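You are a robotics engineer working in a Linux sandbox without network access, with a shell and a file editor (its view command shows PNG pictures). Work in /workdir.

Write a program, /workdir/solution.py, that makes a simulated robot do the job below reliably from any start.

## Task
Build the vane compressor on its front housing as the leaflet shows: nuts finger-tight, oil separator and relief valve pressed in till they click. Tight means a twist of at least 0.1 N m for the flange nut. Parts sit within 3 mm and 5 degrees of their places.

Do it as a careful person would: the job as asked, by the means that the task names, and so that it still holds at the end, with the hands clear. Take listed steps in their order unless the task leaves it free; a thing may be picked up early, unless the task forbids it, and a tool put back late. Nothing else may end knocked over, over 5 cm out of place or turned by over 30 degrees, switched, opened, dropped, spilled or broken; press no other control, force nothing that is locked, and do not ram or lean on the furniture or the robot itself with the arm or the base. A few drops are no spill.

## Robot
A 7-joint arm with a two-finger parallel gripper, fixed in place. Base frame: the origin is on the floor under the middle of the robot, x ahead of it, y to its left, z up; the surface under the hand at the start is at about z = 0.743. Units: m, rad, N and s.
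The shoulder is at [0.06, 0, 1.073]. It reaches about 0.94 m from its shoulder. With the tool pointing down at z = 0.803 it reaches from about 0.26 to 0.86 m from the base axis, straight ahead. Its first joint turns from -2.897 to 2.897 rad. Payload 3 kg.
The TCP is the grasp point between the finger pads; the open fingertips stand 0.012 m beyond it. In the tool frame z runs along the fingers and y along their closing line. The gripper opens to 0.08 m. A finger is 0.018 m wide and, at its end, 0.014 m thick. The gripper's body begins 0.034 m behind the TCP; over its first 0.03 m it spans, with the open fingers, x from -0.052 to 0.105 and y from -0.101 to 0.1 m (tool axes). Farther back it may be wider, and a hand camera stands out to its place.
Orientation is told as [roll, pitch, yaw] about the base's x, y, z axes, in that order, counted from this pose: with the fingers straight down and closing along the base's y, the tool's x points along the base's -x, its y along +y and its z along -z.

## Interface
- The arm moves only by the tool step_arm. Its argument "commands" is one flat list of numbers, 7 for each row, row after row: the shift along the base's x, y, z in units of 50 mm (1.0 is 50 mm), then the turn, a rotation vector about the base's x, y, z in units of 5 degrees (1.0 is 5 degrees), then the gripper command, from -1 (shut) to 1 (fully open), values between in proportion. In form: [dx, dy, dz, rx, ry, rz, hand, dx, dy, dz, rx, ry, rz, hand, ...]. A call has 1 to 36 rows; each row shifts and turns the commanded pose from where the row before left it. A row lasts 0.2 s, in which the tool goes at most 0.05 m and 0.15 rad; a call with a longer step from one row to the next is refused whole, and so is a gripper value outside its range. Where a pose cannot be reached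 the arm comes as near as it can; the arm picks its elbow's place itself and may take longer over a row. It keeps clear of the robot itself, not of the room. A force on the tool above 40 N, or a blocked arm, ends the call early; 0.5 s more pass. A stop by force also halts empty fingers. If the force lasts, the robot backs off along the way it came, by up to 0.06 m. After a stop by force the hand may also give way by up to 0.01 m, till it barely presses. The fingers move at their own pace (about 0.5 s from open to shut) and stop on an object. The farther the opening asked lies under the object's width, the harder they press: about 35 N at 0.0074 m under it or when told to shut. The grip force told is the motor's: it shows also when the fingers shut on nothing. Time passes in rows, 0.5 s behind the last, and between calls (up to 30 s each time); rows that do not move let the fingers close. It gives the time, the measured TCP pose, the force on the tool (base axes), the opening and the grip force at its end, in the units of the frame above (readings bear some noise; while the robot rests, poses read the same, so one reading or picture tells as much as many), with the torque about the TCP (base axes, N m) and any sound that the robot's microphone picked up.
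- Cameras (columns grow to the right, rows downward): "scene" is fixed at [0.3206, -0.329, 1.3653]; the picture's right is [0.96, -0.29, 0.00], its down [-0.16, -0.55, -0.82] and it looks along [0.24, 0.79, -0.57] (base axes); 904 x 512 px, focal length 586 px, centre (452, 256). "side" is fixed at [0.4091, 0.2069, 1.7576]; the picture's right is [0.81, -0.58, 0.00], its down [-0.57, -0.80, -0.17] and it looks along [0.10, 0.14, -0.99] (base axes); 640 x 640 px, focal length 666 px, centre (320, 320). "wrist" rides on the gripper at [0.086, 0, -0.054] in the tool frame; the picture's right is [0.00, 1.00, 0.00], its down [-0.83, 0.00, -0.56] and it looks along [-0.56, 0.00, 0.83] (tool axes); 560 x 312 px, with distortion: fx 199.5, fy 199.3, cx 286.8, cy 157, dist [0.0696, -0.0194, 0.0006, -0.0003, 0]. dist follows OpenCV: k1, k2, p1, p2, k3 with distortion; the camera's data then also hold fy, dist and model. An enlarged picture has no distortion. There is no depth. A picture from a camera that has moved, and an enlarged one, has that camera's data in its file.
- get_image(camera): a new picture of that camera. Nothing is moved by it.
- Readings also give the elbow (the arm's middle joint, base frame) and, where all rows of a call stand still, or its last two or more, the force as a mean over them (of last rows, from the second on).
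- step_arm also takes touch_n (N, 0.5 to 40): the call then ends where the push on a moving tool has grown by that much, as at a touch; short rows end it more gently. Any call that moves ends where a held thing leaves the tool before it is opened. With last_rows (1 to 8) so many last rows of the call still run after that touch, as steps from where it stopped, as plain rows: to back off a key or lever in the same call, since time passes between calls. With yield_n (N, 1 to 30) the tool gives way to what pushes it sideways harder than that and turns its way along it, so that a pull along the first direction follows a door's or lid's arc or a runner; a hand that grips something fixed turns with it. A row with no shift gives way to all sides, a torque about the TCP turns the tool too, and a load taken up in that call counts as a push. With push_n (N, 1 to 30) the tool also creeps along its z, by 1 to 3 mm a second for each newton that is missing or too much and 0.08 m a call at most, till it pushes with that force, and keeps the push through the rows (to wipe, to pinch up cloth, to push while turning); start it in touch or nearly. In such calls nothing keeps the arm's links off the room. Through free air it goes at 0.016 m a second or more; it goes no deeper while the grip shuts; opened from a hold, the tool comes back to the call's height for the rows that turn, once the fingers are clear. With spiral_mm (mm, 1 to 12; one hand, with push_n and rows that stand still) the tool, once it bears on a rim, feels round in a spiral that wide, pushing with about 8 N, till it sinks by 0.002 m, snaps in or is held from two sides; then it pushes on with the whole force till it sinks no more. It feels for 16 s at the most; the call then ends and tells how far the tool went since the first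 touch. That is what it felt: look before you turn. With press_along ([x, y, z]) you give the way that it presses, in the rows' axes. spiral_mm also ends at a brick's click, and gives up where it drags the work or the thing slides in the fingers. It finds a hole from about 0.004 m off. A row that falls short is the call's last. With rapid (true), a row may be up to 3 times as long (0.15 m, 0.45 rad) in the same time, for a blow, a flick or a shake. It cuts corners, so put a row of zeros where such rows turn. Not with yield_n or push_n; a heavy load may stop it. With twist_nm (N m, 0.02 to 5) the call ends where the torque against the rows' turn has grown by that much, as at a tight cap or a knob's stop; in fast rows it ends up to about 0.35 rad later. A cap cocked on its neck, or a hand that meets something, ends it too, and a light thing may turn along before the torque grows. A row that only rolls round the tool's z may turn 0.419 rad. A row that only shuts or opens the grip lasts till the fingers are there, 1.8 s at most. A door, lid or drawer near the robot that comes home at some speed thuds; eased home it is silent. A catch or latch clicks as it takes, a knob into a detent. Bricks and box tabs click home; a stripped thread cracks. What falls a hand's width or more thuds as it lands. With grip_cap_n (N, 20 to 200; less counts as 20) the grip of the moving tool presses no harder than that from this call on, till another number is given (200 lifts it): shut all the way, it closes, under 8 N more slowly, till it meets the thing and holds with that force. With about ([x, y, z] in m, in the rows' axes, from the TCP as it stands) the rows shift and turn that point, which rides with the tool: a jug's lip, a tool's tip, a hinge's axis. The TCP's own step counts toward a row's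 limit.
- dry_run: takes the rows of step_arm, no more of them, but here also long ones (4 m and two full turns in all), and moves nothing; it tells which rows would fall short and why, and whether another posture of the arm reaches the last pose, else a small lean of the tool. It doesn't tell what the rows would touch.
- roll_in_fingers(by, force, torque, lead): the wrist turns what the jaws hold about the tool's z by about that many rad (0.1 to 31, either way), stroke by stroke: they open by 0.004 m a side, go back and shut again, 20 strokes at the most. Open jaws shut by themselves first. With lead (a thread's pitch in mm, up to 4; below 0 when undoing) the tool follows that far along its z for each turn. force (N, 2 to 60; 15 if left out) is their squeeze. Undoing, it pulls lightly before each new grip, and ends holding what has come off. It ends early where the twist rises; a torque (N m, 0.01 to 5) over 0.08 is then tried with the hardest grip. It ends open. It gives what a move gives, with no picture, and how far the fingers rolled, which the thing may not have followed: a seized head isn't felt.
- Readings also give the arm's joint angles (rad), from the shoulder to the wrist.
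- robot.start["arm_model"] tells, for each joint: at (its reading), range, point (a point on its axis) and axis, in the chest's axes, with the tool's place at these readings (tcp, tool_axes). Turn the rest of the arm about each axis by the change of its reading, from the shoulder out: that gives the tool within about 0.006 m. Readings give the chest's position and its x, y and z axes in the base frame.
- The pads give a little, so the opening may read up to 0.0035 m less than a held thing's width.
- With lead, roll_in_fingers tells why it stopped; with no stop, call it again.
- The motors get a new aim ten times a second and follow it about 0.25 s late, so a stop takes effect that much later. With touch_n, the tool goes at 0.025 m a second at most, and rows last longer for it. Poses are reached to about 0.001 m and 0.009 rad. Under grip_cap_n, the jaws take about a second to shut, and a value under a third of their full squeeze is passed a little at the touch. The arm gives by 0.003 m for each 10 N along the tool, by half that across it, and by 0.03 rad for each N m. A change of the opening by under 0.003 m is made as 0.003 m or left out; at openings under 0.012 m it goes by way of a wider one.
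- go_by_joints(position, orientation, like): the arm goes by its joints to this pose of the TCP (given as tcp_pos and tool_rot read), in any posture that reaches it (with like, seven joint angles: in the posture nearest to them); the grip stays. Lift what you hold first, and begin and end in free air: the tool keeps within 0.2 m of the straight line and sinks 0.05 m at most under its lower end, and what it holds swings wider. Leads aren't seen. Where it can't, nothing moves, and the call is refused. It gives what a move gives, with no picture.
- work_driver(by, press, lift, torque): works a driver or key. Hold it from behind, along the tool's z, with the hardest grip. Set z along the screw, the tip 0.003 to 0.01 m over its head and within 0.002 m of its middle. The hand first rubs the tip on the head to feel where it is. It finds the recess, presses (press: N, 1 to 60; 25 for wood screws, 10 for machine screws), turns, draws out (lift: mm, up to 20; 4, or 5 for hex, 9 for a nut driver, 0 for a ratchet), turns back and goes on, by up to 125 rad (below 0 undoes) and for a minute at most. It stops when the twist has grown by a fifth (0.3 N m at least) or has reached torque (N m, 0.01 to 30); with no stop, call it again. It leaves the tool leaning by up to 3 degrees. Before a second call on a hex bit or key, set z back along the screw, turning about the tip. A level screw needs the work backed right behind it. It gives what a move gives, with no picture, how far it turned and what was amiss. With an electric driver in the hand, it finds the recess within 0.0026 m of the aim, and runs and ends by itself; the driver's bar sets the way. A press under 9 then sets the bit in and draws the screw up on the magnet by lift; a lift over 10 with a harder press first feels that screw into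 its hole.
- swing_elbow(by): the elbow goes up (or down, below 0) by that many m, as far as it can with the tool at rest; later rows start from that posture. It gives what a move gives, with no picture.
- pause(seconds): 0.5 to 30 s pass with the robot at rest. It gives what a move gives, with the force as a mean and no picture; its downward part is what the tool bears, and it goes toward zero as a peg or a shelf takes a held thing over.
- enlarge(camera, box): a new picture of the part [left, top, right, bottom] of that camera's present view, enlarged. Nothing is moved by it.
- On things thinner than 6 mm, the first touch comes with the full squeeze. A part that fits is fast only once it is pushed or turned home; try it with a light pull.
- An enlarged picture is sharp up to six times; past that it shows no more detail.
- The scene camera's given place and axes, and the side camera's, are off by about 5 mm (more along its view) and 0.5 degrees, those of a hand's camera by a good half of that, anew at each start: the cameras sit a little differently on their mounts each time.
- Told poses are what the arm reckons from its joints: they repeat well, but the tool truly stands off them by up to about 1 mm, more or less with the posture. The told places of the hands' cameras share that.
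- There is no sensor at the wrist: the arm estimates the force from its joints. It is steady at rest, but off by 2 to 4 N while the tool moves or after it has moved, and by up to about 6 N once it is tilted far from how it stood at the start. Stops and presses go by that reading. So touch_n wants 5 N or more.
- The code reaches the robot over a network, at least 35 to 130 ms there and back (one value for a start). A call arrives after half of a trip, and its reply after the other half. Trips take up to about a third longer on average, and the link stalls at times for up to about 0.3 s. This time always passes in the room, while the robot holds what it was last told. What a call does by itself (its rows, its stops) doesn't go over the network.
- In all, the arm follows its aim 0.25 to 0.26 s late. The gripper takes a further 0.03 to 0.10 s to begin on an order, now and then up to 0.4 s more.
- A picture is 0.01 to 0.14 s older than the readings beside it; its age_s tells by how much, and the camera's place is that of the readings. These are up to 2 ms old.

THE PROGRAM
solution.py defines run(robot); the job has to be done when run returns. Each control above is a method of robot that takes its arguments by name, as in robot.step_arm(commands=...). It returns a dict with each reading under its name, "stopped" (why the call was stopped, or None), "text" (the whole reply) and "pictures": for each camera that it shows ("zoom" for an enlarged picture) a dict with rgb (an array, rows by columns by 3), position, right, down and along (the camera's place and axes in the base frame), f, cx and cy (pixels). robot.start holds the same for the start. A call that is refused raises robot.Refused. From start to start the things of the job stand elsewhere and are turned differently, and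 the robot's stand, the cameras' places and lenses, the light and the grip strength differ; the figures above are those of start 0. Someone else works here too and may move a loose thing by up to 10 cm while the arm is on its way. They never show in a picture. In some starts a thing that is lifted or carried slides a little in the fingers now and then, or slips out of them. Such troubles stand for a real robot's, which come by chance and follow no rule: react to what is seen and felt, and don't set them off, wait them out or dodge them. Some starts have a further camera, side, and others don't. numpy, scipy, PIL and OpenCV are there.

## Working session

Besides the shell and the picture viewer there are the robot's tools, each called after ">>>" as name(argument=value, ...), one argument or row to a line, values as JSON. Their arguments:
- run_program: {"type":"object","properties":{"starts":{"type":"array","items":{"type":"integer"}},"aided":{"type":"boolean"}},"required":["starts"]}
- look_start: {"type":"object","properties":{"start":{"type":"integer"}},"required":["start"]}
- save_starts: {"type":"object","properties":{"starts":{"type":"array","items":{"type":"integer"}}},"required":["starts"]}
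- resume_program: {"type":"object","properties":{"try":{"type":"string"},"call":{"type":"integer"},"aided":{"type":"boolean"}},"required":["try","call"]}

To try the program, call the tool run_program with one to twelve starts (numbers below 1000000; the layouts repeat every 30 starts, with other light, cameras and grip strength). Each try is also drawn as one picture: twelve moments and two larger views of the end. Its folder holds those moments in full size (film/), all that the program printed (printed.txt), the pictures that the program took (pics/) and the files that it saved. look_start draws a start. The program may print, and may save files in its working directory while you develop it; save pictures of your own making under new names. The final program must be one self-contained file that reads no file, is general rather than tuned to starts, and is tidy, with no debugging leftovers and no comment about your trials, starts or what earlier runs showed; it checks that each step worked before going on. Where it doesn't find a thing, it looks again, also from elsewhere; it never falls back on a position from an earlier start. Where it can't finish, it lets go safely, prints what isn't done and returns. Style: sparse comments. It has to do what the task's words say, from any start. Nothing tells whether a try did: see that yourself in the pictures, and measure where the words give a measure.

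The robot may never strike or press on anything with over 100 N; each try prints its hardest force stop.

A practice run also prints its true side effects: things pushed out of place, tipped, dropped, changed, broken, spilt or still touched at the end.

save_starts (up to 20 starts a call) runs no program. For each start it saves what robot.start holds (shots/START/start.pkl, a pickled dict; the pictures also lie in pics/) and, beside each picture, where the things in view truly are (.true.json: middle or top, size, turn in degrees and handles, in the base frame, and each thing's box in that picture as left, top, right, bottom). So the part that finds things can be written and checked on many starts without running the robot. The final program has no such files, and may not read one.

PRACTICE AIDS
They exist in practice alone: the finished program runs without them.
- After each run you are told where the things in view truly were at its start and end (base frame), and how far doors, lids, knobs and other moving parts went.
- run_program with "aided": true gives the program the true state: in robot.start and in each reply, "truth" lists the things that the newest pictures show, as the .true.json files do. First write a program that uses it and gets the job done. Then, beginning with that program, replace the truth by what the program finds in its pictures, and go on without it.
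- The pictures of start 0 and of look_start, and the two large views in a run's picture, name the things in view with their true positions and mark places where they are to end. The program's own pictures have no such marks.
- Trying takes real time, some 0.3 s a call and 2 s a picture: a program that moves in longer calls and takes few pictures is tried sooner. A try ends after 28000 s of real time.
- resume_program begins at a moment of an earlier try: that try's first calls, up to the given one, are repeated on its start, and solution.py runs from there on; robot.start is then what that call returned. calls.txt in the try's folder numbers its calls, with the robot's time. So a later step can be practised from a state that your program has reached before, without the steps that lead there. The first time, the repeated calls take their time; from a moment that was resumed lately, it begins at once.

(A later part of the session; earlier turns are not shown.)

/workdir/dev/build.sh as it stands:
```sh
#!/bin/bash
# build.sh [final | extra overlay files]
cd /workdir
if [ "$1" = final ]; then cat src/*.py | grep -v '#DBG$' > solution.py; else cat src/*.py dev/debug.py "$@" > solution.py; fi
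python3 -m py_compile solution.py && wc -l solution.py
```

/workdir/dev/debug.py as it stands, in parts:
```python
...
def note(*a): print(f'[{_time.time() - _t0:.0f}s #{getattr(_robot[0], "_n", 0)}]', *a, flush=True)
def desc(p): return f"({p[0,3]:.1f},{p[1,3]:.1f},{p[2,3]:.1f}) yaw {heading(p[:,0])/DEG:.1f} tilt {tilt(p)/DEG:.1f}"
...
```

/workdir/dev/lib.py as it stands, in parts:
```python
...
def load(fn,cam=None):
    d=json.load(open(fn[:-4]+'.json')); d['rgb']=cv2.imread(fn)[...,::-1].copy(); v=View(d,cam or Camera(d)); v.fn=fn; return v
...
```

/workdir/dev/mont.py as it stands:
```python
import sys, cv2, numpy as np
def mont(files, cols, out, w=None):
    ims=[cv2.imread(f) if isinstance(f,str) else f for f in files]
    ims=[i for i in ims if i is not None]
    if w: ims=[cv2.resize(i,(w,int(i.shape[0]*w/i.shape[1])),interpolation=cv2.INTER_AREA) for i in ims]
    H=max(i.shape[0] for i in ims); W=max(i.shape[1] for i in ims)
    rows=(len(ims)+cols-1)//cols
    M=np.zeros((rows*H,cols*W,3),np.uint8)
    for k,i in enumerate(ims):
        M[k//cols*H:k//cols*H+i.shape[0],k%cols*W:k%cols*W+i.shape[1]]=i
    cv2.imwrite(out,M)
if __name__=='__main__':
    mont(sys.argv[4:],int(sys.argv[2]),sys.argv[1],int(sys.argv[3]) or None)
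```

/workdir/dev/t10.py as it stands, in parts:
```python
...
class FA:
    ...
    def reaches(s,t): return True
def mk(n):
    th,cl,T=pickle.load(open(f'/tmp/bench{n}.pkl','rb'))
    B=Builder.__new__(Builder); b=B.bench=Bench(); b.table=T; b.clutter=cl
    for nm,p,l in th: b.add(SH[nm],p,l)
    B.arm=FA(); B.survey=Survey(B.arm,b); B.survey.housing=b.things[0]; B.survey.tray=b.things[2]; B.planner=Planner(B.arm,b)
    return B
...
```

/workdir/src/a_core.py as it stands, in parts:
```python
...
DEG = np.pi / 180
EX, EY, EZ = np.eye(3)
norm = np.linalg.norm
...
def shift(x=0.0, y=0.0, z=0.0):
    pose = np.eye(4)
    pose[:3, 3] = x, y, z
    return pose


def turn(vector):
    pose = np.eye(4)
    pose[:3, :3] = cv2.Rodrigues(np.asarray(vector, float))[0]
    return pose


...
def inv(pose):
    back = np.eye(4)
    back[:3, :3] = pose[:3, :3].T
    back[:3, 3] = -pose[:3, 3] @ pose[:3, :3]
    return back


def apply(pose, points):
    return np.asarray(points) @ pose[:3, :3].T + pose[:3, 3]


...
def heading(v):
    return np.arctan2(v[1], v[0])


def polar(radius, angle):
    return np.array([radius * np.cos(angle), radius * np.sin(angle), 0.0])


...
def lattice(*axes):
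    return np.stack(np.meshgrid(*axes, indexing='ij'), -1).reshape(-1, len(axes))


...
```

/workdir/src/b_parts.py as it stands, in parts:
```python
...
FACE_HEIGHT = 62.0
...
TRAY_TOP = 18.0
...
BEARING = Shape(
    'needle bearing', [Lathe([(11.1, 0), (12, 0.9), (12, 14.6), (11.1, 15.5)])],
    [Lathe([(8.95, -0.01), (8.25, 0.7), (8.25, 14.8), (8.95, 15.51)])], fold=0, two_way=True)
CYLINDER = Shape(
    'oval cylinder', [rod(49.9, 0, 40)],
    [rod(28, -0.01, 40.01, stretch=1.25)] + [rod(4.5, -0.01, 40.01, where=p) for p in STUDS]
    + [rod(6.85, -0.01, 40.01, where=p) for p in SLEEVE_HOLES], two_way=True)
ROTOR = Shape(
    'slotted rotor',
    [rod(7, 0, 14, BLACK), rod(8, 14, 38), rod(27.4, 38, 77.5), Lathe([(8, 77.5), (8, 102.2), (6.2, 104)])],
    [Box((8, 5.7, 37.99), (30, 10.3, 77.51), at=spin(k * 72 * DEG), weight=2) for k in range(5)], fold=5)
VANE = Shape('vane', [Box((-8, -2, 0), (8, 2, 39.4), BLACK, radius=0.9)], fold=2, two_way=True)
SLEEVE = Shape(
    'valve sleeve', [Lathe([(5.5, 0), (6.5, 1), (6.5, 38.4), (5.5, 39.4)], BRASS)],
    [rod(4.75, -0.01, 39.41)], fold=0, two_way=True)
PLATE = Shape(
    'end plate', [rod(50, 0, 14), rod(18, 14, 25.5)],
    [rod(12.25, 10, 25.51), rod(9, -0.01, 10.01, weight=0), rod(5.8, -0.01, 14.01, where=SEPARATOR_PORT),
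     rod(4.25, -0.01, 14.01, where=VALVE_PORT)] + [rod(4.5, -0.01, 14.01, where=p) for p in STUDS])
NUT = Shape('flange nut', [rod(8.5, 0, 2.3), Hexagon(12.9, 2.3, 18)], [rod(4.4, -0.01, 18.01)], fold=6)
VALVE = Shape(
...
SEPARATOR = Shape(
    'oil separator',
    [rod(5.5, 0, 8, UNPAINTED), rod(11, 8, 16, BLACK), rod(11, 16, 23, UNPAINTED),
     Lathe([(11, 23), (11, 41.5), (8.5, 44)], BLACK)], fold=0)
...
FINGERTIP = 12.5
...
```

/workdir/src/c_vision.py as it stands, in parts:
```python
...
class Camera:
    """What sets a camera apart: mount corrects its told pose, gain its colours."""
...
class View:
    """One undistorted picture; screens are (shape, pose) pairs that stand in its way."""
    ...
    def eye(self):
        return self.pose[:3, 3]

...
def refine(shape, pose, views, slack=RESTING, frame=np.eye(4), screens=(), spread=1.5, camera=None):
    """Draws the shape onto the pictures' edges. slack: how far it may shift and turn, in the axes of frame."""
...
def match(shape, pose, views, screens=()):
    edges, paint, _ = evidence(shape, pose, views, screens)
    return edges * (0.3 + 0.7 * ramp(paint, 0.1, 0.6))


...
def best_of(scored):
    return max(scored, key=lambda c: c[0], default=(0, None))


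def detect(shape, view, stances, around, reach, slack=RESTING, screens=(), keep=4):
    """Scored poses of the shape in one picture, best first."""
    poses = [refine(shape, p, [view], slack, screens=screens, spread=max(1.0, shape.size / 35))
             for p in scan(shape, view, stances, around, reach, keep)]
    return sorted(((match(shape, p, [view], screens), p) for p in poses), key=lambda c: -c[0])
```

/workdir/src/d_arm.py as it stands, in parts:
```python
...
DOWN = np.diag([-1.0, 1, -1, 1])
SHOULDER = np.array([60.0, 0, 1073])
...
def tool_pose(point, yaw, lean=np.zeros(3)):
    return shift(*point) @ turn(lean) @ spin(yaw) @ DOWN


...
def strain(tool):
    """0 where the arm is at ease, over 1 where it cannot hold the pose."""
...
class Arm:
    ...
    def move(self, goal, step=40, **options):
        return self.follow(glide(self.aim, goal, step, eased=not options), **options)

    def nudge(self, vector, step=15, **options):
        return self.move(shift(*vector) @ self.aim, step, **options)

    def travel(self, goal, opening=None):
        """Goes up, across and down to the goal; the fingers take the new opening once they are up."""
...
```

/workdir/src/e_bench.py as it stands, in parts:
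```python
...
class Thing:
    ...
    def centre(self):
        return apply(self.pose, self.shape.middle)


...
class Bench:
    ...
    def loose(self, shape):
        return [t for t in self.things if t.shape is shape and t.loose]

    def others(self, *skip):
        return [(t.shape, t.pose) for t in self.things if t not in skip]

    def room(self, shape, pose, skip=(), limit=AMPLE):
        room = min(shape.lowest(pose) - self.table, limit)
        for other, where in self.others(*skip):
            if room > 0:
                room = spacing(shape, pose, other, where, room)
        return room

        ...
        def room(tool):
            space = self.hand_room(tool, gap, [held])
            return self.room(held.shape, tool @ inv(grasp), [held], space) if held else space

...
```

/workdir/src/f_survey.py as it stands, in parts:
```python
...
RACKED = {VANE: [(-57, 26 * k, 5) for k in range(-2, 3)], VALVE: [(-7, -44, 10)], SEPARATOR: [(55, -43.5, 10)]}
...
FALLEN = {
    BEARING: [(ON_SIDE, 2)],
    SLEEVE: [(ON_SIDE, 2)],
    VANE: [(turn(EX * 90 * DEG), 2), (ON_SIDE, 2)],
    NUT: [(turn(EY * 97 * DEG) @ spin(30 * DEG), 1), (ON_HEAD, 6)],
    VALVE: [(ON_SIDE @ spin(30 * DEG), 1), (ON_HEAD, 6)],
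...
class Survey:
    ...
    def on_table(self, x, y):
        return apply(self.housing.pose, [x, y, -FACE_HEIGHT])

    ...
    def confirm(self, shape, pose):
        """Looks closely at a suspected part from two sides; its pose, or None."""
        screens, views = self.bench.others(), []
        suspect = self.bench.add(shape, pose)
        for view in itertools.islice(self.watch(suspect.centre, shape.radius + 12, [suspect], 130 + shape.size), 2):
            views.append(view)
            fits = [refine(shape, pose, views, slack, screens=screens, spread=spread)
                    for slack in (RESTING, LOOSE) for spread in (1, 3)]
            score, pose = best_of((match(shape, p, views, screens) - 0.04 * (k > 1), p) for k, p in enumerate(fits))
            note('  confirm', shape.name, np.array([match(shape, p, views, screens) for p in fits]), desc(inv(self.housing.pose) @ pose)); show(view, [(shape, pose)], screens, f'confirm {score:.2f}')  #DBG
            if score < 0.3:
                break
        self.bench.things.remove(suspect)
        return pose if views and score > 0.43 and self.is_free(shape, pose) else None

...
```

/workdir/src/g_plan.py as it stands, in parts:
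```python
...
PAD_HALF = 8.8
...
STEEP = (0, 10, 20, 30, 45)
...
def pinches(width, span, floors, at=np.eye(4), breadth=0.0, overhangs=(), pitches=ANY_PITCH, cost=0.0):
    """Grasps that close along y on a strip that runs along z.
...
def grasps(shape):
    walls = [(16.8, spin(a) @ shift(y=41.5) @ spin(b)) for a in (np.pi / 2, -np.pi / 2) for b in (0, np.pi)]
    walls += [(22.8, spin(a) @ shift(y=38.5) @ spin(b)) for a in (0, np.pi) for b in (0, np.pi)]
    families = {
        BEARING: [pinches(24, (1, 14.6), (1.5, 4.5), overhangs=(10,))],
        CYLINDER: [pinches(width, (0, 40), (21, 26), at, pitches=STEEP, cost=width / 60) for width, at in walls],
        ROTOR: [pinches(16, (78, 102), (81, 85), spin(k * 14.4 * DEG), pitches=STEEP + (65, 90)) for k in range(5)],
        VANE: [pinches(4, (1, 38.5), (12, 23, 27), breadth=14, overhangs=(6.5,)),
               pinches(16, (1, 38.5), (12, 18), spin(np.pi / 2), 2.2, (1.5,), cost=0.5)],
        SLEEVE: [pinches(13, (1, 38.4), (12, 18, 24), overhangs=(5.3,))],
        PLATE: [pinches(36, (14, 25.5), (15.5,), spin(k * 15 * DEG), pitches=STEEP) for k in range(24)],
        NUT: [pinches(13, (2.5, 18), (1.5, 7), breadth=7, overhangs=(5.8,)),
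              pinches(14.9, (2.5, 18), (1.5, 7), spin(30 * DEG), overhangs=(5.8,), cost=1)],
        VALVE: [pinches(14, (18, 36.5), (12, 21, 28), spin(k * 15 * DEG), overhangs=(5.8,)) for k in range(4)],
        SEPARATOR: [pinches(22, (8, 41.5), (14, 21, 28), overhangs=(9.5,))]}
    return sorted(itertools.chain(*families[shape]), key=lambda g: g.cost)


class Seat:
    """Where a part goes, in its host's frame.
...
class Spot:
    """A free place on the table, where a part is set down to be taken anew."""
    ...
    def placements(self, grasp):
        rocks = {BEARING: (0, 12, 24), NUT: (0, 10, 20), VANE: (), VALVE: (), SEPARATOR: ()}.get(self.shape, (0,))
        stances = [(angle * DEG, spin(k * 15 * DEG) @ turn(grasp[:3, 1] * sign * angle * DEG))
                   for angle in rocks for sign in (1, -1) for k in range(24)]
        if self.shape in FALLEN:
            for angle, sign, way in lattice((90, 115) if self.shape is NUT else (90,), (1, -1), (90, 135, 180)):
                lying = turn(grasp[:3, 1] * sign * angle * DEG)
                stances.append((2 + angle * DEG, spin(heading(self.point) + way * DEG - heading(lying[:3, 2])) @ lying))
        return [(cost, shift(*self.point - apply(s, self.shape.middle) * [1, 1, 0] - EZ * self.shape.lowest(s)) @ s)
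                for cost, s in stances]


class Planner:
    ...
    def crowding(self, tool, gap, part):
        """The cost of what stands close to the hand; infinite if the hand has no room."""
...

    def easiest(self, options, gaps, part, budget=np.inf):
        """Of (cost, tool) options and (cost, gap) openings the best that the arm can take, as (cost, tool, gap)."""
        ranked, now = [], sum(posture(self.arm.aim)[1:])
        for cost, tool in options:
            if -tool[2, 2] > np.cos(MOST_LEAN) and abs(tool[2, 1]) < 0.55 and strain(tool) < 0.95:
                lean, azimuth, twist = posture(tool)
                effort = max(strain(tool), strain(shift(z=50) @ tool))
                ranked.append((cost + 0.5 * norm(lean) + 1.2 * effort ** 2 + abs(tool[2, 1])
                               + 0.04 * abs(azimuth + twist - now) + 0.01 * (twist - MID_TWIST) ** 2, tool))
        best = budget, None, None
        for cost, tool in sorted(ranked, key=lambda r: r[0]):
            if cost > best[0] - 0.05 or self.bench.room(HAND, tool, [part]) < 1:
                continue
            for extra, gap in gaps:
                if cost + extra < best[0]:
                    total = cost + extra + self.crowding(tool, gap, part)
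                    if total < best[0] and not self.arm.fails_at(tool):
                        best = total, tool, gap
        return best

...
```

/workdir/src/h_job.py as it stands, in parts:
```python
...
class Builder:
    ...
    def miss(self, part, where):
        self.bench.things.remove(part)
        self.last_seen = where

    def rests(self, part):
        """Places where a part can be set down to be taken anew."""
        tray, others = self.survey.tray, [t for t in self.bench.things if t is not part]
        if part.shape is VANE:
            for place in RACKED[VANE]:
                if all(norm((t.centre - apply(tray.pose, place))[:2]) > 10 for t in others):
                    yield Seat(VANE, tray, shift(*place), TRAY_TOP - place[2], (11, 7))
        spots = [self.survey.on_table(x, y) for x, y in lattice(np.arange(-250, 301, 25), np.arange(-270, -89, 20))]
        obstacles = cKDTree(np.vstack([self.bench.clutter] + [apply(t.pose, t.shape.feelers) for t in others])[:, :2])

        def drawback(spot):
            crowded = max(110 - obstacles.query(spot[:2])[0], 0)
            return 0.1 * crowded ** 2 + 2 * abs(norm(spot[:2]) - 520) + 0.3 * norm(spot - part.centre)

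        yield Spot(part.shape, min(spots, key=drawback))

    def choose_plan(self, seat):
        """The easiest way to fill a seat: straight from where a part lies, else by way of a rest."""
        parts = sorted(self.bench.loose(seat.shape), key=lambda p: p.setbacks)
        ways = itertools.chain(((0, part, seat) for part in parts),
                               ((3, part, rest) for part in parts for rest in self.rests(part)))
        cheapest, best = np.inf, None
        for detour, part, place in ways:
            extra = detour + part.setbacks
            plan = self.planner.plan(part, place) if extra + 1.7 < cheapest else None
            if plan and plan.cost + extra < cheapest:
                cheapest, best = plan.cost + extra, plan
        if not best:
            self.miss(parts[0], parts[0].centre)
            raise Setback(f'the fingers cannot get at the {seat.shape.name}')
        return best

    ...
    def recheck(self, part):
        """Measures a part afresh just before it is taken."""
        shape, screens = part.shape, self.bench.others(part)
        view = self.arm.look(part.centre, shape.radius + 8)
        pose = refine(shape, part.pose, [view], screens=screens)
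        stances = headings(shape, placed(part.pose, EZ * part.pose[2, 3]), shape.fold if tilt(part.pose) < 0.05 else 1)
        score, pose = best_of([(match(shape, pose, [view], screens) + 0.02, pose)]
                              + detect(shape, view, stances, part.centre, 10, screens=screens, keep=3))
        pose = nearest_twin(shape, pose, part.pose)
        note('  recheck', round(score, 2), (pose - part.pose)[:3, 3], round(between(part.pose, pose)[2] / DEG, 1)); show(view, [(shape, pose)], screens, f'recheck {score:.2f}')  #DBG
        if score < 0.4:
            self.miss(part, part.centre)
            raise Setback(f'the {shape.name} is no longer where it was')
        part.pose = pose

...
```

View /tmp/m.png

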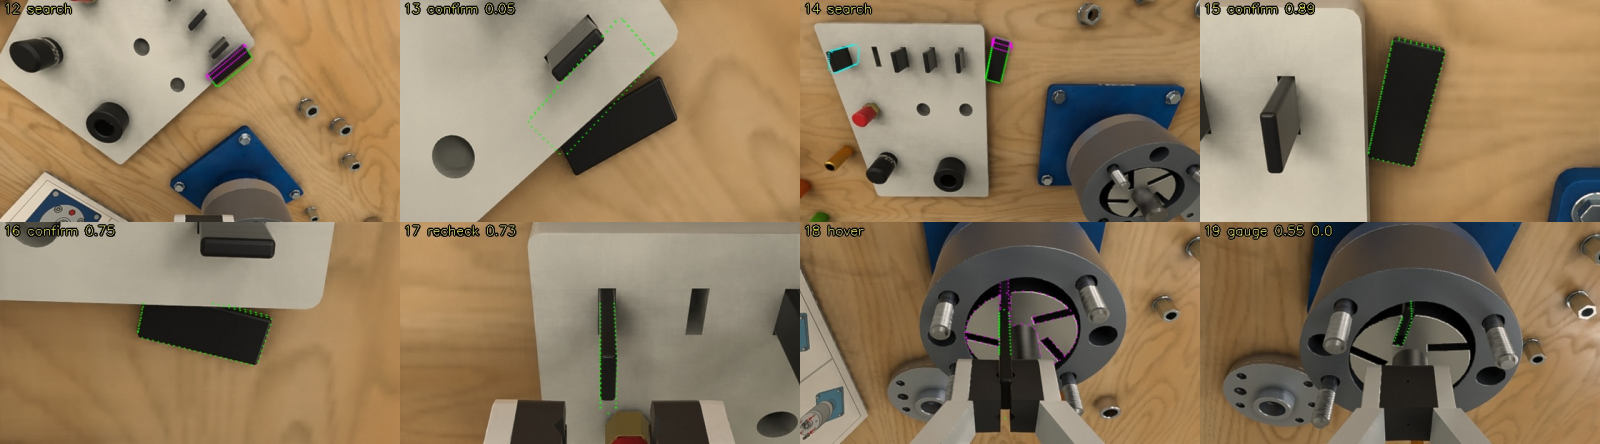

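```bash
cd /workdir && cat dev/lib.py | head -40; cat >> dev/lib.py <<'EOF'

def load_view(path):
    import pickle, cv2
    d = pickle.load(open(path, 'rb'))
    shapes = {s.name: s for s in globals().values() if isinstance(s, Shape)}
    cam = Camera.__new__(Camera); cam.mount, cam.gain = d['mount'], d['gain']
    t = d['told']
    pic = dict(rgb=cv2.imdecode(d['raw'], 1), position=t[:3, 3] / 1000, right=t[:3, 0], down=t[:3, 1], along=t[:3, 2], f=d['f'], cx=d['centre'][0] + .5, cy=d['centre'][1] + .5)
    un = lambda l: [(shapes[n], p) for n, p in l]
    return View(pic, cam, un(d['own'])), un(d['items']), un(d['screens'])
EOF
cat > dev/t13.py <<'EOF'
from lib import *
import glob, pickle
for run in ('016', '017'):
  for f in sorted(glob.glob(f'/workdir/runs/{run}*/v*recheck.pkl')):
    v, items, screens = load_view(f)
    shape, pose = items[0]
    if shape is not VANE: continue
    out = []
    for dx in (-6, -4.8, -3, -1.5, 0, 1.5, 3, 4.8, 6):
        p = refine(shape, pose @ shift(dx), [v], screens=screens)
        out.append(f'{(inv(pose) @ p)[0, 3]:.1f}:{match(shape, p, [v], screens):.2f}')
    print(f[-28:], *out)
EOF
cd dev && python3 t13.py
```

```text
import os
os.environ['OMP_NUM_THREADS']=os.environ['OPENBLAS_NUM_THREADS']='1'
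import glob, json, sys, time, pickle
sys.path.insert(0,'/workdir/dev')
for _f in sorted(glob.glob('/workdir/src/*.py')): exec(compile(open(_f).read(),_f,'exec'))
from mont import mont
np.set_printoptions(suppress=True,linewidth=200,precision=2)
def load(fn,cam=None):
    d=json.load(open(fn[:-4]+'.json')); d['rgb']=cv2.imread(fn)[...,::-1].copy(); v=View(d,cam or Camera(d)); v.fn=fn; return v
def draw(v,items,k=1,screens=(),text=''):
    im=cv2.resize(np.clip(v.rgb[...,::-1],0,255).astype(np.uint8),None,fx=k,fy=k,interpolation=cv2.INTER_CUBIC)
    for i,(shape,pose) in enumerate(items):
        e,s=v.features(shape,pose,screens)
        for u in v.trace(e,pose)[1]: cv2.circle(im,tuple(int(x) for x in np.clip(((u+.5)*k-.5)*16,-1e6,1e6)),9,[(0,255,0),(255,0,255),(255,255,0),(0,0,255)][i%4],-1,cv2.LINE_AA,4)
    if text: cv2.putText(im,text,(4,16),0,.5,(0,0,0),3); cv2.putText(im,text,(4,16),0,.5,(0,255,255),1)
    return im
def desc(p): return f"({p[0,3]:.1f},{p[1,3]:.1f},{p[2,3]:.1f}) yaw {heading(p[:,0])/DEG:.1f} tilt {np.arccos(np.clip(p[2,2],-1,1))/DEG:.1f}"
M0=shift(1.1,-1.41,3.76)@turn(-np.array([.12,.08,.49])*.01)
def truth(n):
    out={}
    for f in glob.glob(f'/workdir/shots/{n}/pics/*.true.json'):
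        for t in json.load(open(f))['things']: out[(t['name'],tuple(t['centre']))]=t
    return list(out.values())
CAM=np.array([[0,-0.8266,-0.5628,84.77],[1,0,0,-.3],[0,-0.5628,0.8266,-55.2],[0,0,0,1]])
def wload(fn,mount,gap=80):
    v=load(fn,mount); v.tool=v.told@inv(CAM); v.screens=fingers(v.tool,gap); return v
def survey_views(n):
    d=sorted(glob.glob(f'/workdir/runs/01[34]_start{n}'))[-1]; mount=load(sorted(glob.glob(d+'/pics/*zoom.png'))[12]).camera
    vs=[wload(f,mount) for f in sorted(glob.glob(d+'/pics/*zoom.png'))]
    k=8 if '013' in d else 7
    return load(d+'/pics/000_scene.png'),mount,vs[:k],[v for v in vs[k:] if v.f>260],[v for v in vs[k:] if v.f<=260]
def tune(make,p,steps,cases,slack,rounds=2,mounts=False,screens=lambda c:(),spread=1):
    base=make(**p)
    def mk(q):
        s=make(**q); s.__dict__['skin']=base.skin; return s
    def sc(s):
        tot=np.zeros(2)
        for c in cases:
            for v in c[1]:
                e,_=v.features(s,c[0],screens(c))
/016_start1/v011_recheck.pkl -0.0:0.78 -0.0:0.78 -0.0:0.78 0.0:0.78 -0.0:0.78 -0.0:0.78 0.0:0.78 -0.0:0.78 6.6:0.62
/016_start1/v017_recheck.pkl 0.0:0.76 0.0:0.76 0.0:0.76 0.0:0.76 0.0:0.76 0.0:0.76 0.0:0.76 6.1:0.68 6.0:0.67
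/016_start1/v023_recheck.pkl 0.0:0.72 0.0:0.72 0.0:0.71 0.0:0.72 0.0:0.72 0.0:0.71 0.0:0.71 0.0:0.71 7.5:0.67
/016_start1/v033_recheck.pkl 0.0:0.64 0.0:0.64 0.0:0.64 0.0:0.64 0.0:0.64 0.0:0.64 0.0:0.64 0.0:0.64 0.0:0.64
/016_start1/v038_recheck.pkl -0.0:0.72 -0.0:0.72 0.0:0.72 -0.0:0.72 0.0:0.71 -0.0:0.71 4.6:0.71 4.6:0.71 4.6:0.71
/016_start1/v042_recheck.pkl -6.2:0.35 4.8:0.33 4.7:0.34 3.3:0.35 3.2:0.35 3.1:0.35 5.9:0.34 15.4:0.24 15.4:0.24
/016_start1/v046_recheck.pkl 0.0:0.79 0.0:0.79 0.0:0.79 0.0:0.79 0.0:0.79 0.0:0.79 0.0:0.79 0.0:0.79 0.0:0.79
/016_start1/v050_recheck.pkl -3.7:0.12 -3.7:0.11 -3.7:0.20 -0.2:0.15 -0.1:0.17 -0.2:0.14 -0.1:0.15 4.6:0.04 4.6:0.04
/016_start1/v054_recheck.pkl -4.7:0.39 -4.7:0.39 -7.0:0.23 -4.8:0.30 -3.3:0.34 -1.6:0.38 -0.8:0.40 -0.8:0.40 1.5:0.43
/016_start1/v055_recheck.pkl -5.7:0.14 -0.0:0.23 -0.0:0.23 -0.0:0.23 -0.0:0.23 -0.0:0.24 -2.6:0.25 0.2:0.26 -2.2:0.24
/016_start1/v070_recheck.pkl -2.6:0.28 -3.3:0.47 -2.5:0.28 -0.0:0.77 -0.0:0.79 0.0:0.80 0.0:0.81 4.5:0.30 3.7:0.15
/017_start1/v011_recheck.pkl -0.0:0.78 -0.0:0.78 -0.0:0.78 -0.0:0.78 -0.0:0.78 -0.0:0.78 -0.0:0.78 -0.0:0.78 5.4:0.69
/017_start1/v017_recheck.pkl -4.8:0.66 -4.8:0.66 -4.8:0.66 -4.8:0.66 -0.3:0.67 -0.3:0.67 -0.3:0.67 -0.3:0.67 -0.3:0.67
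/017_start1/v020_recheck.pkl -0.0:0.76 -0.0:0.76 0.0:0.76 -0.0:0.76 -0.0:0.76 0.0:0.76 0.0:0.76 0.0:0.76 -0.0:0.76
/017_start1/v023_recheck.pkl 0.0:0.76 0.0:0.76 0.0:0.76 0.0:0.76 0.0:0.76 0.0:0.76 0.0:0.76 0.0:0.76 0.0:0.76
/017_start1/v026_recheck.pkl 0.0:0.73 -0.0:0.73 -0.0:0.73 -0.0:0.73 -0.0:0.73 0.0:0.73 3.7:0.74 3.7:0.74 3.7:0.74
```

```bash
cd /workdir && python3 - <<'EOF'
p='src/g_plan.py'; s=open(p).read()
s=s.replace('''        SEPARATOR: [pinches(22, (8, 41.5), (14, 21, 28), overhangs=(9.5,))]}
    return sorted(itertools.chain(*families[shape]), key=lambda g: g.cost)
''','''        SEPARATOR: [pinches(22, (8, 41.5), (14, 21, 28), overhangs=(9.5,))]}[shape]
    if shape in FALLEN:
        _, half, length = shape.high
        across_ends = shift(0, -half, length / 2) @ turn(-EX * np.pi / 2)
        families.append(pinches(length, (0, 2 * half), (half / 4,), across_ends, 10, (4,), STEEP, cost=1))
    return sorted(itertools.chain(*families), key=lambda g: g.cost)
''')
s=s.replace('''        if self.shape in FALLEN:
            for angle''','''        if self.shape in FALLEN:
            hinge = EX if abs(grasp[2, 1]) > 0.9 else grasp[:3, 1]
            for angle''')
s=s.replace("lying = turn(grasp[:3, 1] * sign * angle * DEG)","lying = turn(hinge * sign * angle * DEG)")
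s=s.replace('''    def easiest(self, options, gaps, part, budget=np.inf):''','''    def easiest(self, options, gaps, part, budget=np.inf, path=(np.eye(4),)):''')
s=s.replace("total = cost + extra + self.crowding(tool, gap, part)","total = cost + extra + max(self.crowding(step @ tool, gap, part) for step in path)")
s+='''
    def drag(self, part, way):
        """How to draw a part along with a fingertip on its top, as tool pose and opening; None if there is no room."""
        path = [shift(*way * share) for share in (0, 0.33, 0.66, 1)]
        rooms = [self.bench.room(part.shape, shift(z=3) @ step @ part.pose, [part]) for step in path]
        if min(rooms) < min(rooms[0], 2) - 0.2:
            return None
        top = np.append(part.centre[:2], apply(part.pose, part.shape.feelers)[:, 2].max())
        outward = -polar(1, heading(top - SHOULDER) + np.pi / 2)
        for gap in (0, 80):
            options = []
            for yaw, lean, side, offset in lattice(np.arange(24) * 15 * DEG, (0, 0.15, 0.25, 0.35, 0.5), (1, -1), (0, 5, -5)):
                tool = tool_pose(np.zeros(3), yaw, outward * lean)
                tips = apply(tool, lattice([offset - PAD_HALF, offset + PAD_HALF], side * (gap / 2 + np.array([0, 14])), [FINGERTIP]))
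                contact = np.average(tips, axis=0, weights=np.exp(tips[:, 2].min() - tips[:, 2]))
                options.append((0.05 * abs(offset), shift(*top - contact) @ tool))
            tool = self.easiest(options, [(0, gap)], part, path=path)[1]
            if tool is not None and self.arm.reaches(tool):
                return tool, gap
        return None
'''
open(p,'w').write(s)

p='src/f_survey.py'; s=open(p).read()
s=s.replace('''            score, pose = best_of((match(shape, p, views, screens) - 0.04 * (k > 1), p) for k, p in enumerate(fits))
''','''            scored = [(match(shape, p, views, screens), p) for p in fits]
            score, pose = best_of(scored[:2] if best_of(scored[:2])[0] > 0.75 * best_of(scored)[0] else scored)
''')
open(p,'w').write(s)

p='src/h_job.py'; s=open(p).read()
a=s.index("    def rests(self, part):"); b=s.index("    def choose_plan(self, seat):")
s=s[:a]+'''    def handiest(self, spots, part):
        """Spots for a part, those with room round them and within easy reach first."""
        obstacles = np.vstack([self.bench.clutter] + [apply(pose, shape.feelers) for shape, pose in self.bench.others(part)])
        crowded = np.maximum(110 - cKDTree(obstacles[:, :2]).query(spots[:, :2])[0], 0)
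        remote = abs(norm(spots[:, :2], axis=1) - 520)
        return spots[np.argsort(0.1 * crowded ** 2 + 2 * remote + 0.3 * norm(spots - part.centre, axis=1))]

    def rests(self, part):
        """Places where a part can be set down to be taken anew."""
        tray = self.survey.tray
        for place in RACKED[VANE] if part.shape is VANE else ():
            if all(norm((t.centre - apply(tray.pose, place))[:2]) > 10 for t in self.bench.things if t is not part):
                yield Seat(VANE, tray, shift(*place), TRAY_TOP - place[2], (11, 7))
        spots = lattice(np.arange(-250, 301, 25), np.arange(-270, -89, 20), [-FACE_HEIGHT])
        yield Spot(part.shape, self.handiest(apply(self.survey.housing.pose, spots), part)[0])

    def drag_out(self, part):
        """Draws a part out of a tight corner; returns where it should be now."""
        arm = self.arm
        for length in (45, 20):
            for goal in self.handiest(part.centre + [polar(length, k * 30 * DEG) for k in range(12)], part)[:5]:
                plan = self.planner.drag(part, goal - part.centre)
                if plan:
                    tool, gap = plan
                    note('drag', (goal - part.centre) @ self.survey.housing.pose[:3, :3], gap, desc(inv(self.survey.housing.pose) @ tool @ DOWN))  #DBG
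                    arm.travel(shift(z=8) @ tool, gap)
                    arm.move(shift(z=-5) @ tool, 2, touch_n=6)
                    arm.move(shift(z=arm.pose[2, 3] - tool[2, 3] - 2.5) @ tool)
                    note('  on top', (arm.pose - tool)[:3, 3], arm.force)  #DBG
                    arm.nudge(goal - part.centre, 4, touch_n=18)
                    note('  dragged', (arm.pose - tool)[:3, 3], arm.force, arm.reading['stopped'])  #DBG
                    arm.nudge(30 * EZ, 8)
                    return goal
        return part.centre

'''+s[b:]
s=s.replace("            self.miss(parts[0], parts[0].centre)\n","            self.miss(parts[0], self.drag_out(parts[0]))\n")
s=s.replace('''        score, pose = best_of([(match(shape, pose, [view], screens) + 0.02, pose)]
                              + detect(shape, view, stances, part.centre, 10, screens=screens, keep=3))
''','''        fits = [(match(shape, pose, [view], screens), pose)] + detect(shape, view, stances, part.centre, 10, screens=screens)
        score, pose = max(fits, key=lambda f: f[0] - 0.03 * norm(apply(f[1], shape.middle) - part.centre))
''')
open(p,'w').write(s)
EOF
cat dev/t10.py; cat dev/t12.py; ls /tmp/bench*
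```

```text
from lib import *
SH={s.name:s for s in list(globals().values()) if isinstance(s,Shape)}
class FA:
    aim=tool_pose([400,0,1100],0); held=None
    def fails_at(s,t): return False
    def reaches(s,t): return True
def mk(n):
    th,cl,T=pickle.load(open(f'/tmp/bench{n}.pkl','rb'))
    B=Builder.__new__(Builder); b=B.bench=Bench(); b.table=T; b.clutter=cl
    for nm,p,l in th: b.add(SH[nm],p,l)
    B.arm=FA(); B.survey=Survey(B.arm,b); B.survey.housing=b.things[0]; B.survey.tray=b.things[2]; B.planner=Planner(B.arm,b)
    return B
def pl(B,part,seat):
    t=time.time()
    try: plan=B.choose_plan(seat); part=plan.part
    except Setback: return part,f'{part.shape.name.split()[-1][:3]} FAIL {time.time()-t:.0f}s'
    c,tool,gap=B.planner.release_pose(part,plan.grasp.pose,plan.grasp.width,plan.seat)
    return part,f"{part.shape.name.split()[-1][:3]}{'' if plan.seat is seat else '*'+type(plan.seat).__name__} c{plan.cost:.1f} p{tilt(plan.grasp.pose@DOWN)/DEG:.0f} l{tilt(plan.tool@DOWN)/DEG:.0f}/{tilt(tool@DOWN)/DEG:.0f} d{plan.seat.depth(tool@inv(plan.grasp.pose)):.0f} {time.time()-t:.0f}s"
if __name__=='__main__':
  for n in map(int,sys.argv[1:]):
    B=mk(n); fitted={HOUSING:B.survey.housing}; out=[]
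    for shape,host,local,mouth,depths,guide in STEPS:
        seat=Seat(shape,fitted[host],local,mouth,depths,fitted[guide])
        if not B.bench.loose(shape): continue
        part,o=pl(B,B.bench.loose(shape)[0],seat); out.append(o)
        part.pose=seat.pose; part.loose=False; fitted[shape]=part
    print(n,' | '.join(out),flush=True)
from t10 import *
for n in (5,9,12):
    B=mk(n); b=B.bench; H=B.survey.housing.pose
    part=max(b.loose(BEARING),key=lambda t:apply(inv(H),t.centre)[1])
    print(n,desc(inv(H)@part.pose),'leaflet',desc(inv(H)@b.things[1].pose),'shoulder',apply(inv(H),SHOULDER),norm(part.centre-SHOULDER))
    for stage in (0,1):
        if stage:
            b.loose(CYLINDER)[0].pose=H; b.loose(PLATE)[0].pose=H@shift(z=40); b.loose(ROTOR)[0].pose=H@shift(z=-38)
            for t in b.loose(SLEEVE): b.things.remove(t)
        res=[]
        for g in pinches(24,(1,14.6),(4.5,8),pitches=(0,10,20,30,40)):
            for a in range(0,360,5):
                tool=placed(H,part.pose[:3,3])@spin(a*DEG)@g.pose
                if strain(tool)<1.3: res.append((round(float(b.room(HAND,tool,[part],30)),1),a,round(float(np.arcsin(g.pose[0,2])/DEG)),round(float(g.pose[2,3])),round(float(strain(tool)),2)))
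        print('  ',sorted(res)[::-1][:8])
/tmp/bench0.pkl
/tmp/bench1.pkl
/tmp/bench10.pkl
/tmp/bench11.pkl
/tmp/bench12.pkl
/tmp/bench2.pkl
/tmp/bench3.pkl
/tmp/bench5.pkl
/tmp/bench8.pkl
/tmp/bench9.pkl
```

```bash
cd /workdir/dev && cat > t14.py <<'EOF'
from t10 import *
for n in (5,9,12):
    B=mk(n); b=B.bench; H=B.survey.housing.pose
    part=max(b.loose(BEARING),key=lambda t:apply(inv(H),t.centre)[1])
    print(n,desc(inv(H)@part.pose),'leaflet',desc(inv(H)@b.things[1].pose),'shoulder',apply(inv(H),SHOULDER),norm((part.centre-SHOULDER)[:2]))
    for stage in (0,1):
        if stage:
            b.loose(CYLINDER)[0].pose=H; b.loose(PLATE)[0].pose=H@shift(z=40); b.loose(ROTOR)[0].pose=H@shift(z=-38)
            for t in b.loose(SLEEVE): b.things.remove(t)
        for goal in B.handiest(part.centre + [polar(45, k * 30 * DEG) for k in range(12)], part)[:5]:
            t=time.time(); plan=B.planner.drag(part,goal-part.centre)
            print('  ',stage,(goal-part.centre)@H[:3,:3],plan and (desc(inv(H)@plan[0]@DOWN),plan[1],round(strain(plan[0]),2)),round(time.time()-t),flush=True)
            if plan: break
EOF
python3 t14.py
```

```text
5 (-39.5,130.0,-62.0) yaw -47.5 tilt 0.0 leaflet (-0.1,179.4,-62.0) yaw 0.5 tilt 0.0 shoulder [ 102.95 -713.73  276.14] 855.7284929751298
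   0 [44.   -9.42  0.01] ('(5.2,130.6,-35.6) yaw -103.3 tilt 20.0', 80, np.float64(0.95)) 1
   1 [-42.82 -13.84  -0.01] ('(-82.5,115.8,-35.6) yaw -71.6 tilt 20.0', 80, np.float64(0.95)) 1
9 (-48.3,97.7,-62.0) yaw -13.2 tilt 0.0 leaflet (87.2,155.9,-62.0) yaw 5.3 tilt 0.0 shoulder [  73.8  -734.82  274.43] 841.4634494527758
   0 [43.52 11.44 -0.  ] None 1
   0 [-43.52 -11.44   0.  ] ('(-94.8,94.8,-31.7) yaw 105.1 tilt 20.1', 80, np.float64(0.83)) 1
   1 [43.52 11.44 -0.  ] None 1
   1 [-43.52 -11.44   0.  ] ('(-94.8,94.8,-31.7) yaw 105.1 tilt 20.1', 80, np.float64(0.83)) 1
12 (-20.0,101.5,-62.0) yaw 119.9 tilt 0.0 leaflet (-9.1,172.9,-62.0) yaw -0.2 tilt 0.0 shoulder [   8.28 -736.43  278.67] 838.2851013899259
   0 [-42.23  15.53   0.01] ('(-67.8,109.4,-29.6) yaw -95.7 tilt 20.1', 80, np.float64(0.91)) 1
   1 [-42.23  15.53   0.01] None 1
   1 [44.34  7.66 -0.  ] None 1
   1 [34.57 28.81  0.  ] None 1
   1 [-28.81  34.57   0.01] None 1
   1 [-44.34  -7.66   0.  ] None 1
```

```bash
cd /workdir && python3 - <<'EOF'
p='src/h_job.py'; s=open(p).read()
s=s.replace('''        parts = sorted(self.bench.loose(seat.shape), key=lambda p: p.setbacks)
''','''        parts = sorted(self.bench.loose(seat.shape), key=lambda p: p.setbacks)
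        if seat.shape is BEARING:
            # One behind the housing goes first, before the compressor grows in front of it.
            parts = [min(parts, key=lambda p: norm(p.centre - self.survey.on_table(0, 110)))]
''')
open(p,'w').write(s)
EOF
cd dev; cat > t15.py <<'EOF'
from t10 import *
im=np.full((700,1100,3),255,np.uint8); P=lambda q:(int(q[0]+500),int(330-q[1]))
col={'needle bearing':(255,0,0),'oval cylinder':(90,90,90),'slotted rotor':(0,150,0),'valve sleeve':(0,160,220),'end plate':(200,0,200),'flange nut':(0,0,220),'tray':(0,0,0),'leaflet':(0,0,0)}
for n in (0,1,2,3,5,8,9,10,11,12):
    B=mk(n); H=B.survey.housing.pose
    for t in B.bench.things:
        if t.shape.name in col: q=apply(inv(H),t.pose[:3,3]); cv2.circle(im,P(q),5,col[t.shape.name],-1 if t.loose else 1); cv2.putText(im,str(n),P(q+[6,0,0]),0,.4,col[t.shape.name])
cv2.circle(im,P((0,0)),50,(0,0,0)); cv2.rectangle(im,P((-69,-64)),P((69,64)),(0,0,0)); cv2.imwrite('/tmp/m.png',im)
EOF
python3 t15.py; cd ..; python3 dev/resume.py 017 7; dev/build.sh /tmp/ov.py
```

```text
['[363s #236] checkpoint 7\n']
1863 solution.py
```

View /tmp/m.png

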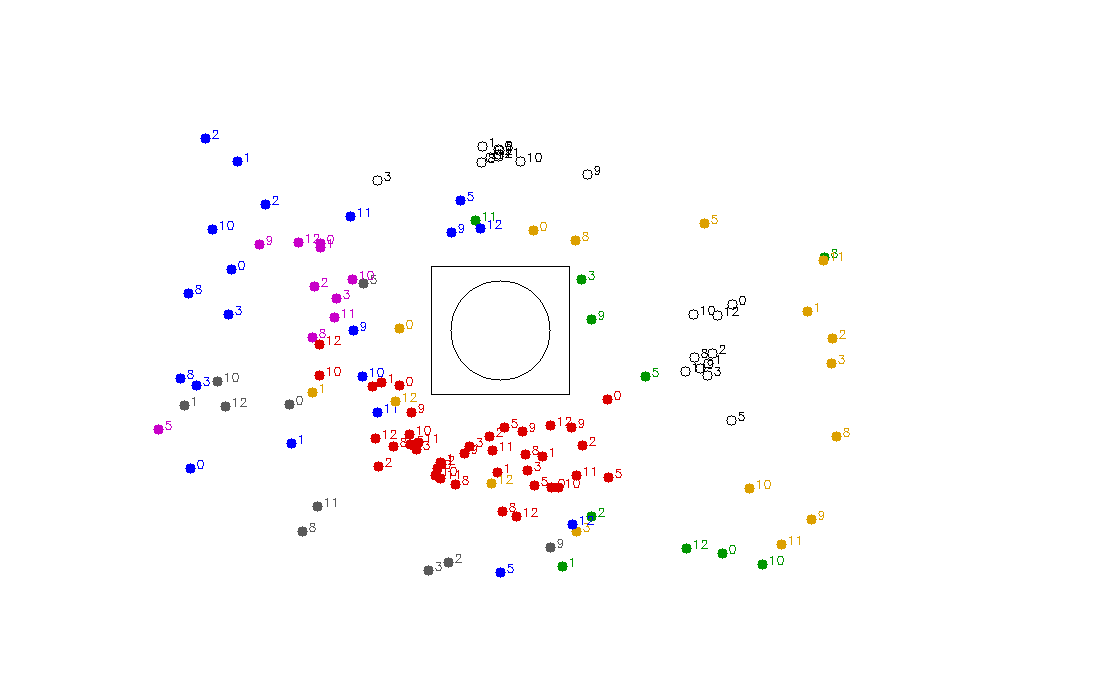

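>>> resume_program(
  try="017_start1",
  call=237,
  aided=true,
)

```text
start 1: the program ran to its end; ended at 1123 s after 625 calls; force stops 1, the hardest at 40 N; side effects: none; picture: runs/018_start1/film.png
truly, at the start (base frame, m): needle bearing middle [0.83, 0.036, 0.757], turned 88.0 degrees; needle bearing middle [0.543, 0.042, 0.757], turned -103.0 degrees; oval cylinder middle [0.603, 0.139, 0.77], turned 85.0 degrees; slotted rotor middle [0.365, -0.196, 0.802], turned 38.0 degrees; vane middle [0.487, -0.318, 0.774], turned -12.0 degrees; vane middle [0.481, -0.343, 0.774], turned -12.0 degrees; vane middle [0.476, -0.369, 0.774], turned -12.0 degrees; vane middle [0.47, -0.394, 0.774], turned -12.0 degrees; vane middle [0.465, -0.419, 0.774], turned -12.0 degrees; valve sleeve middle [0.561, -0.489, 0.769], turned -2.0 degrees; valve sleeve middle [0.588, 0.012, 0.769], turned 16.0 degrees; end plate middle [0.729, -0.027, 0.763], turned -106.0 degrees; flange nut middle [0.584, -0.058, 0.759], turned -146.0 degrees; flange nut middle [0.492, -0.098, 0.759], turned -97.0 degrees; flange nut middle [0.471, -0.152, 0.759], turned -126.0 degrees; flange nut middle [0.478, -0.2, 0.759], turned -64.0 degrees
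truly, at the end (base frame, m): needle bearing middle [0.61, -0.185, 0.804], turned 82.0 degrees; needle bearing middle [0.61, -0.185, 0.87], turned -97.0 degrees; oval cylinder middle [0.61, -0.185, 0.832], turned -102.0 degrees; slotted rotor middle [0.61, -0.185, 0.826], turned 42.0 degrees; vane middle [0.596, -0.173, 0.831], turned -66.0 degrees; vane middle [0.617, -0.167, 0.831], turned 42.0 degrees; vane middle [0.628, -0.186, 0.831], turned 150.0 degrees; vane middle [0.594, -0.195, 0.831], turned 7.0 degrees; vane middle [0.613, -0.208, 0.831], turned 78.0 degrees; valve sleeve middle [0.571, -0.176, 0.831], turned -11.0 degrees; valve sleeve middle [0.648, -0.193, 0.831], turned 108.0 degrees; end plate middle [0.61, -0.185, 0.865], turned -102.0 degrees; flange nut middle [0.584, -0.058, 0.759], turned -146.0 degrees; flange nut middle [0.492, -0.098, 0.759], turned -97.0 degrees; flange nut middle [0.471, -0.152, 0.759], turned -126.0 degrees; flange nut middle [0.478, -0.2, 0.759], turned -64.0 degrees
```

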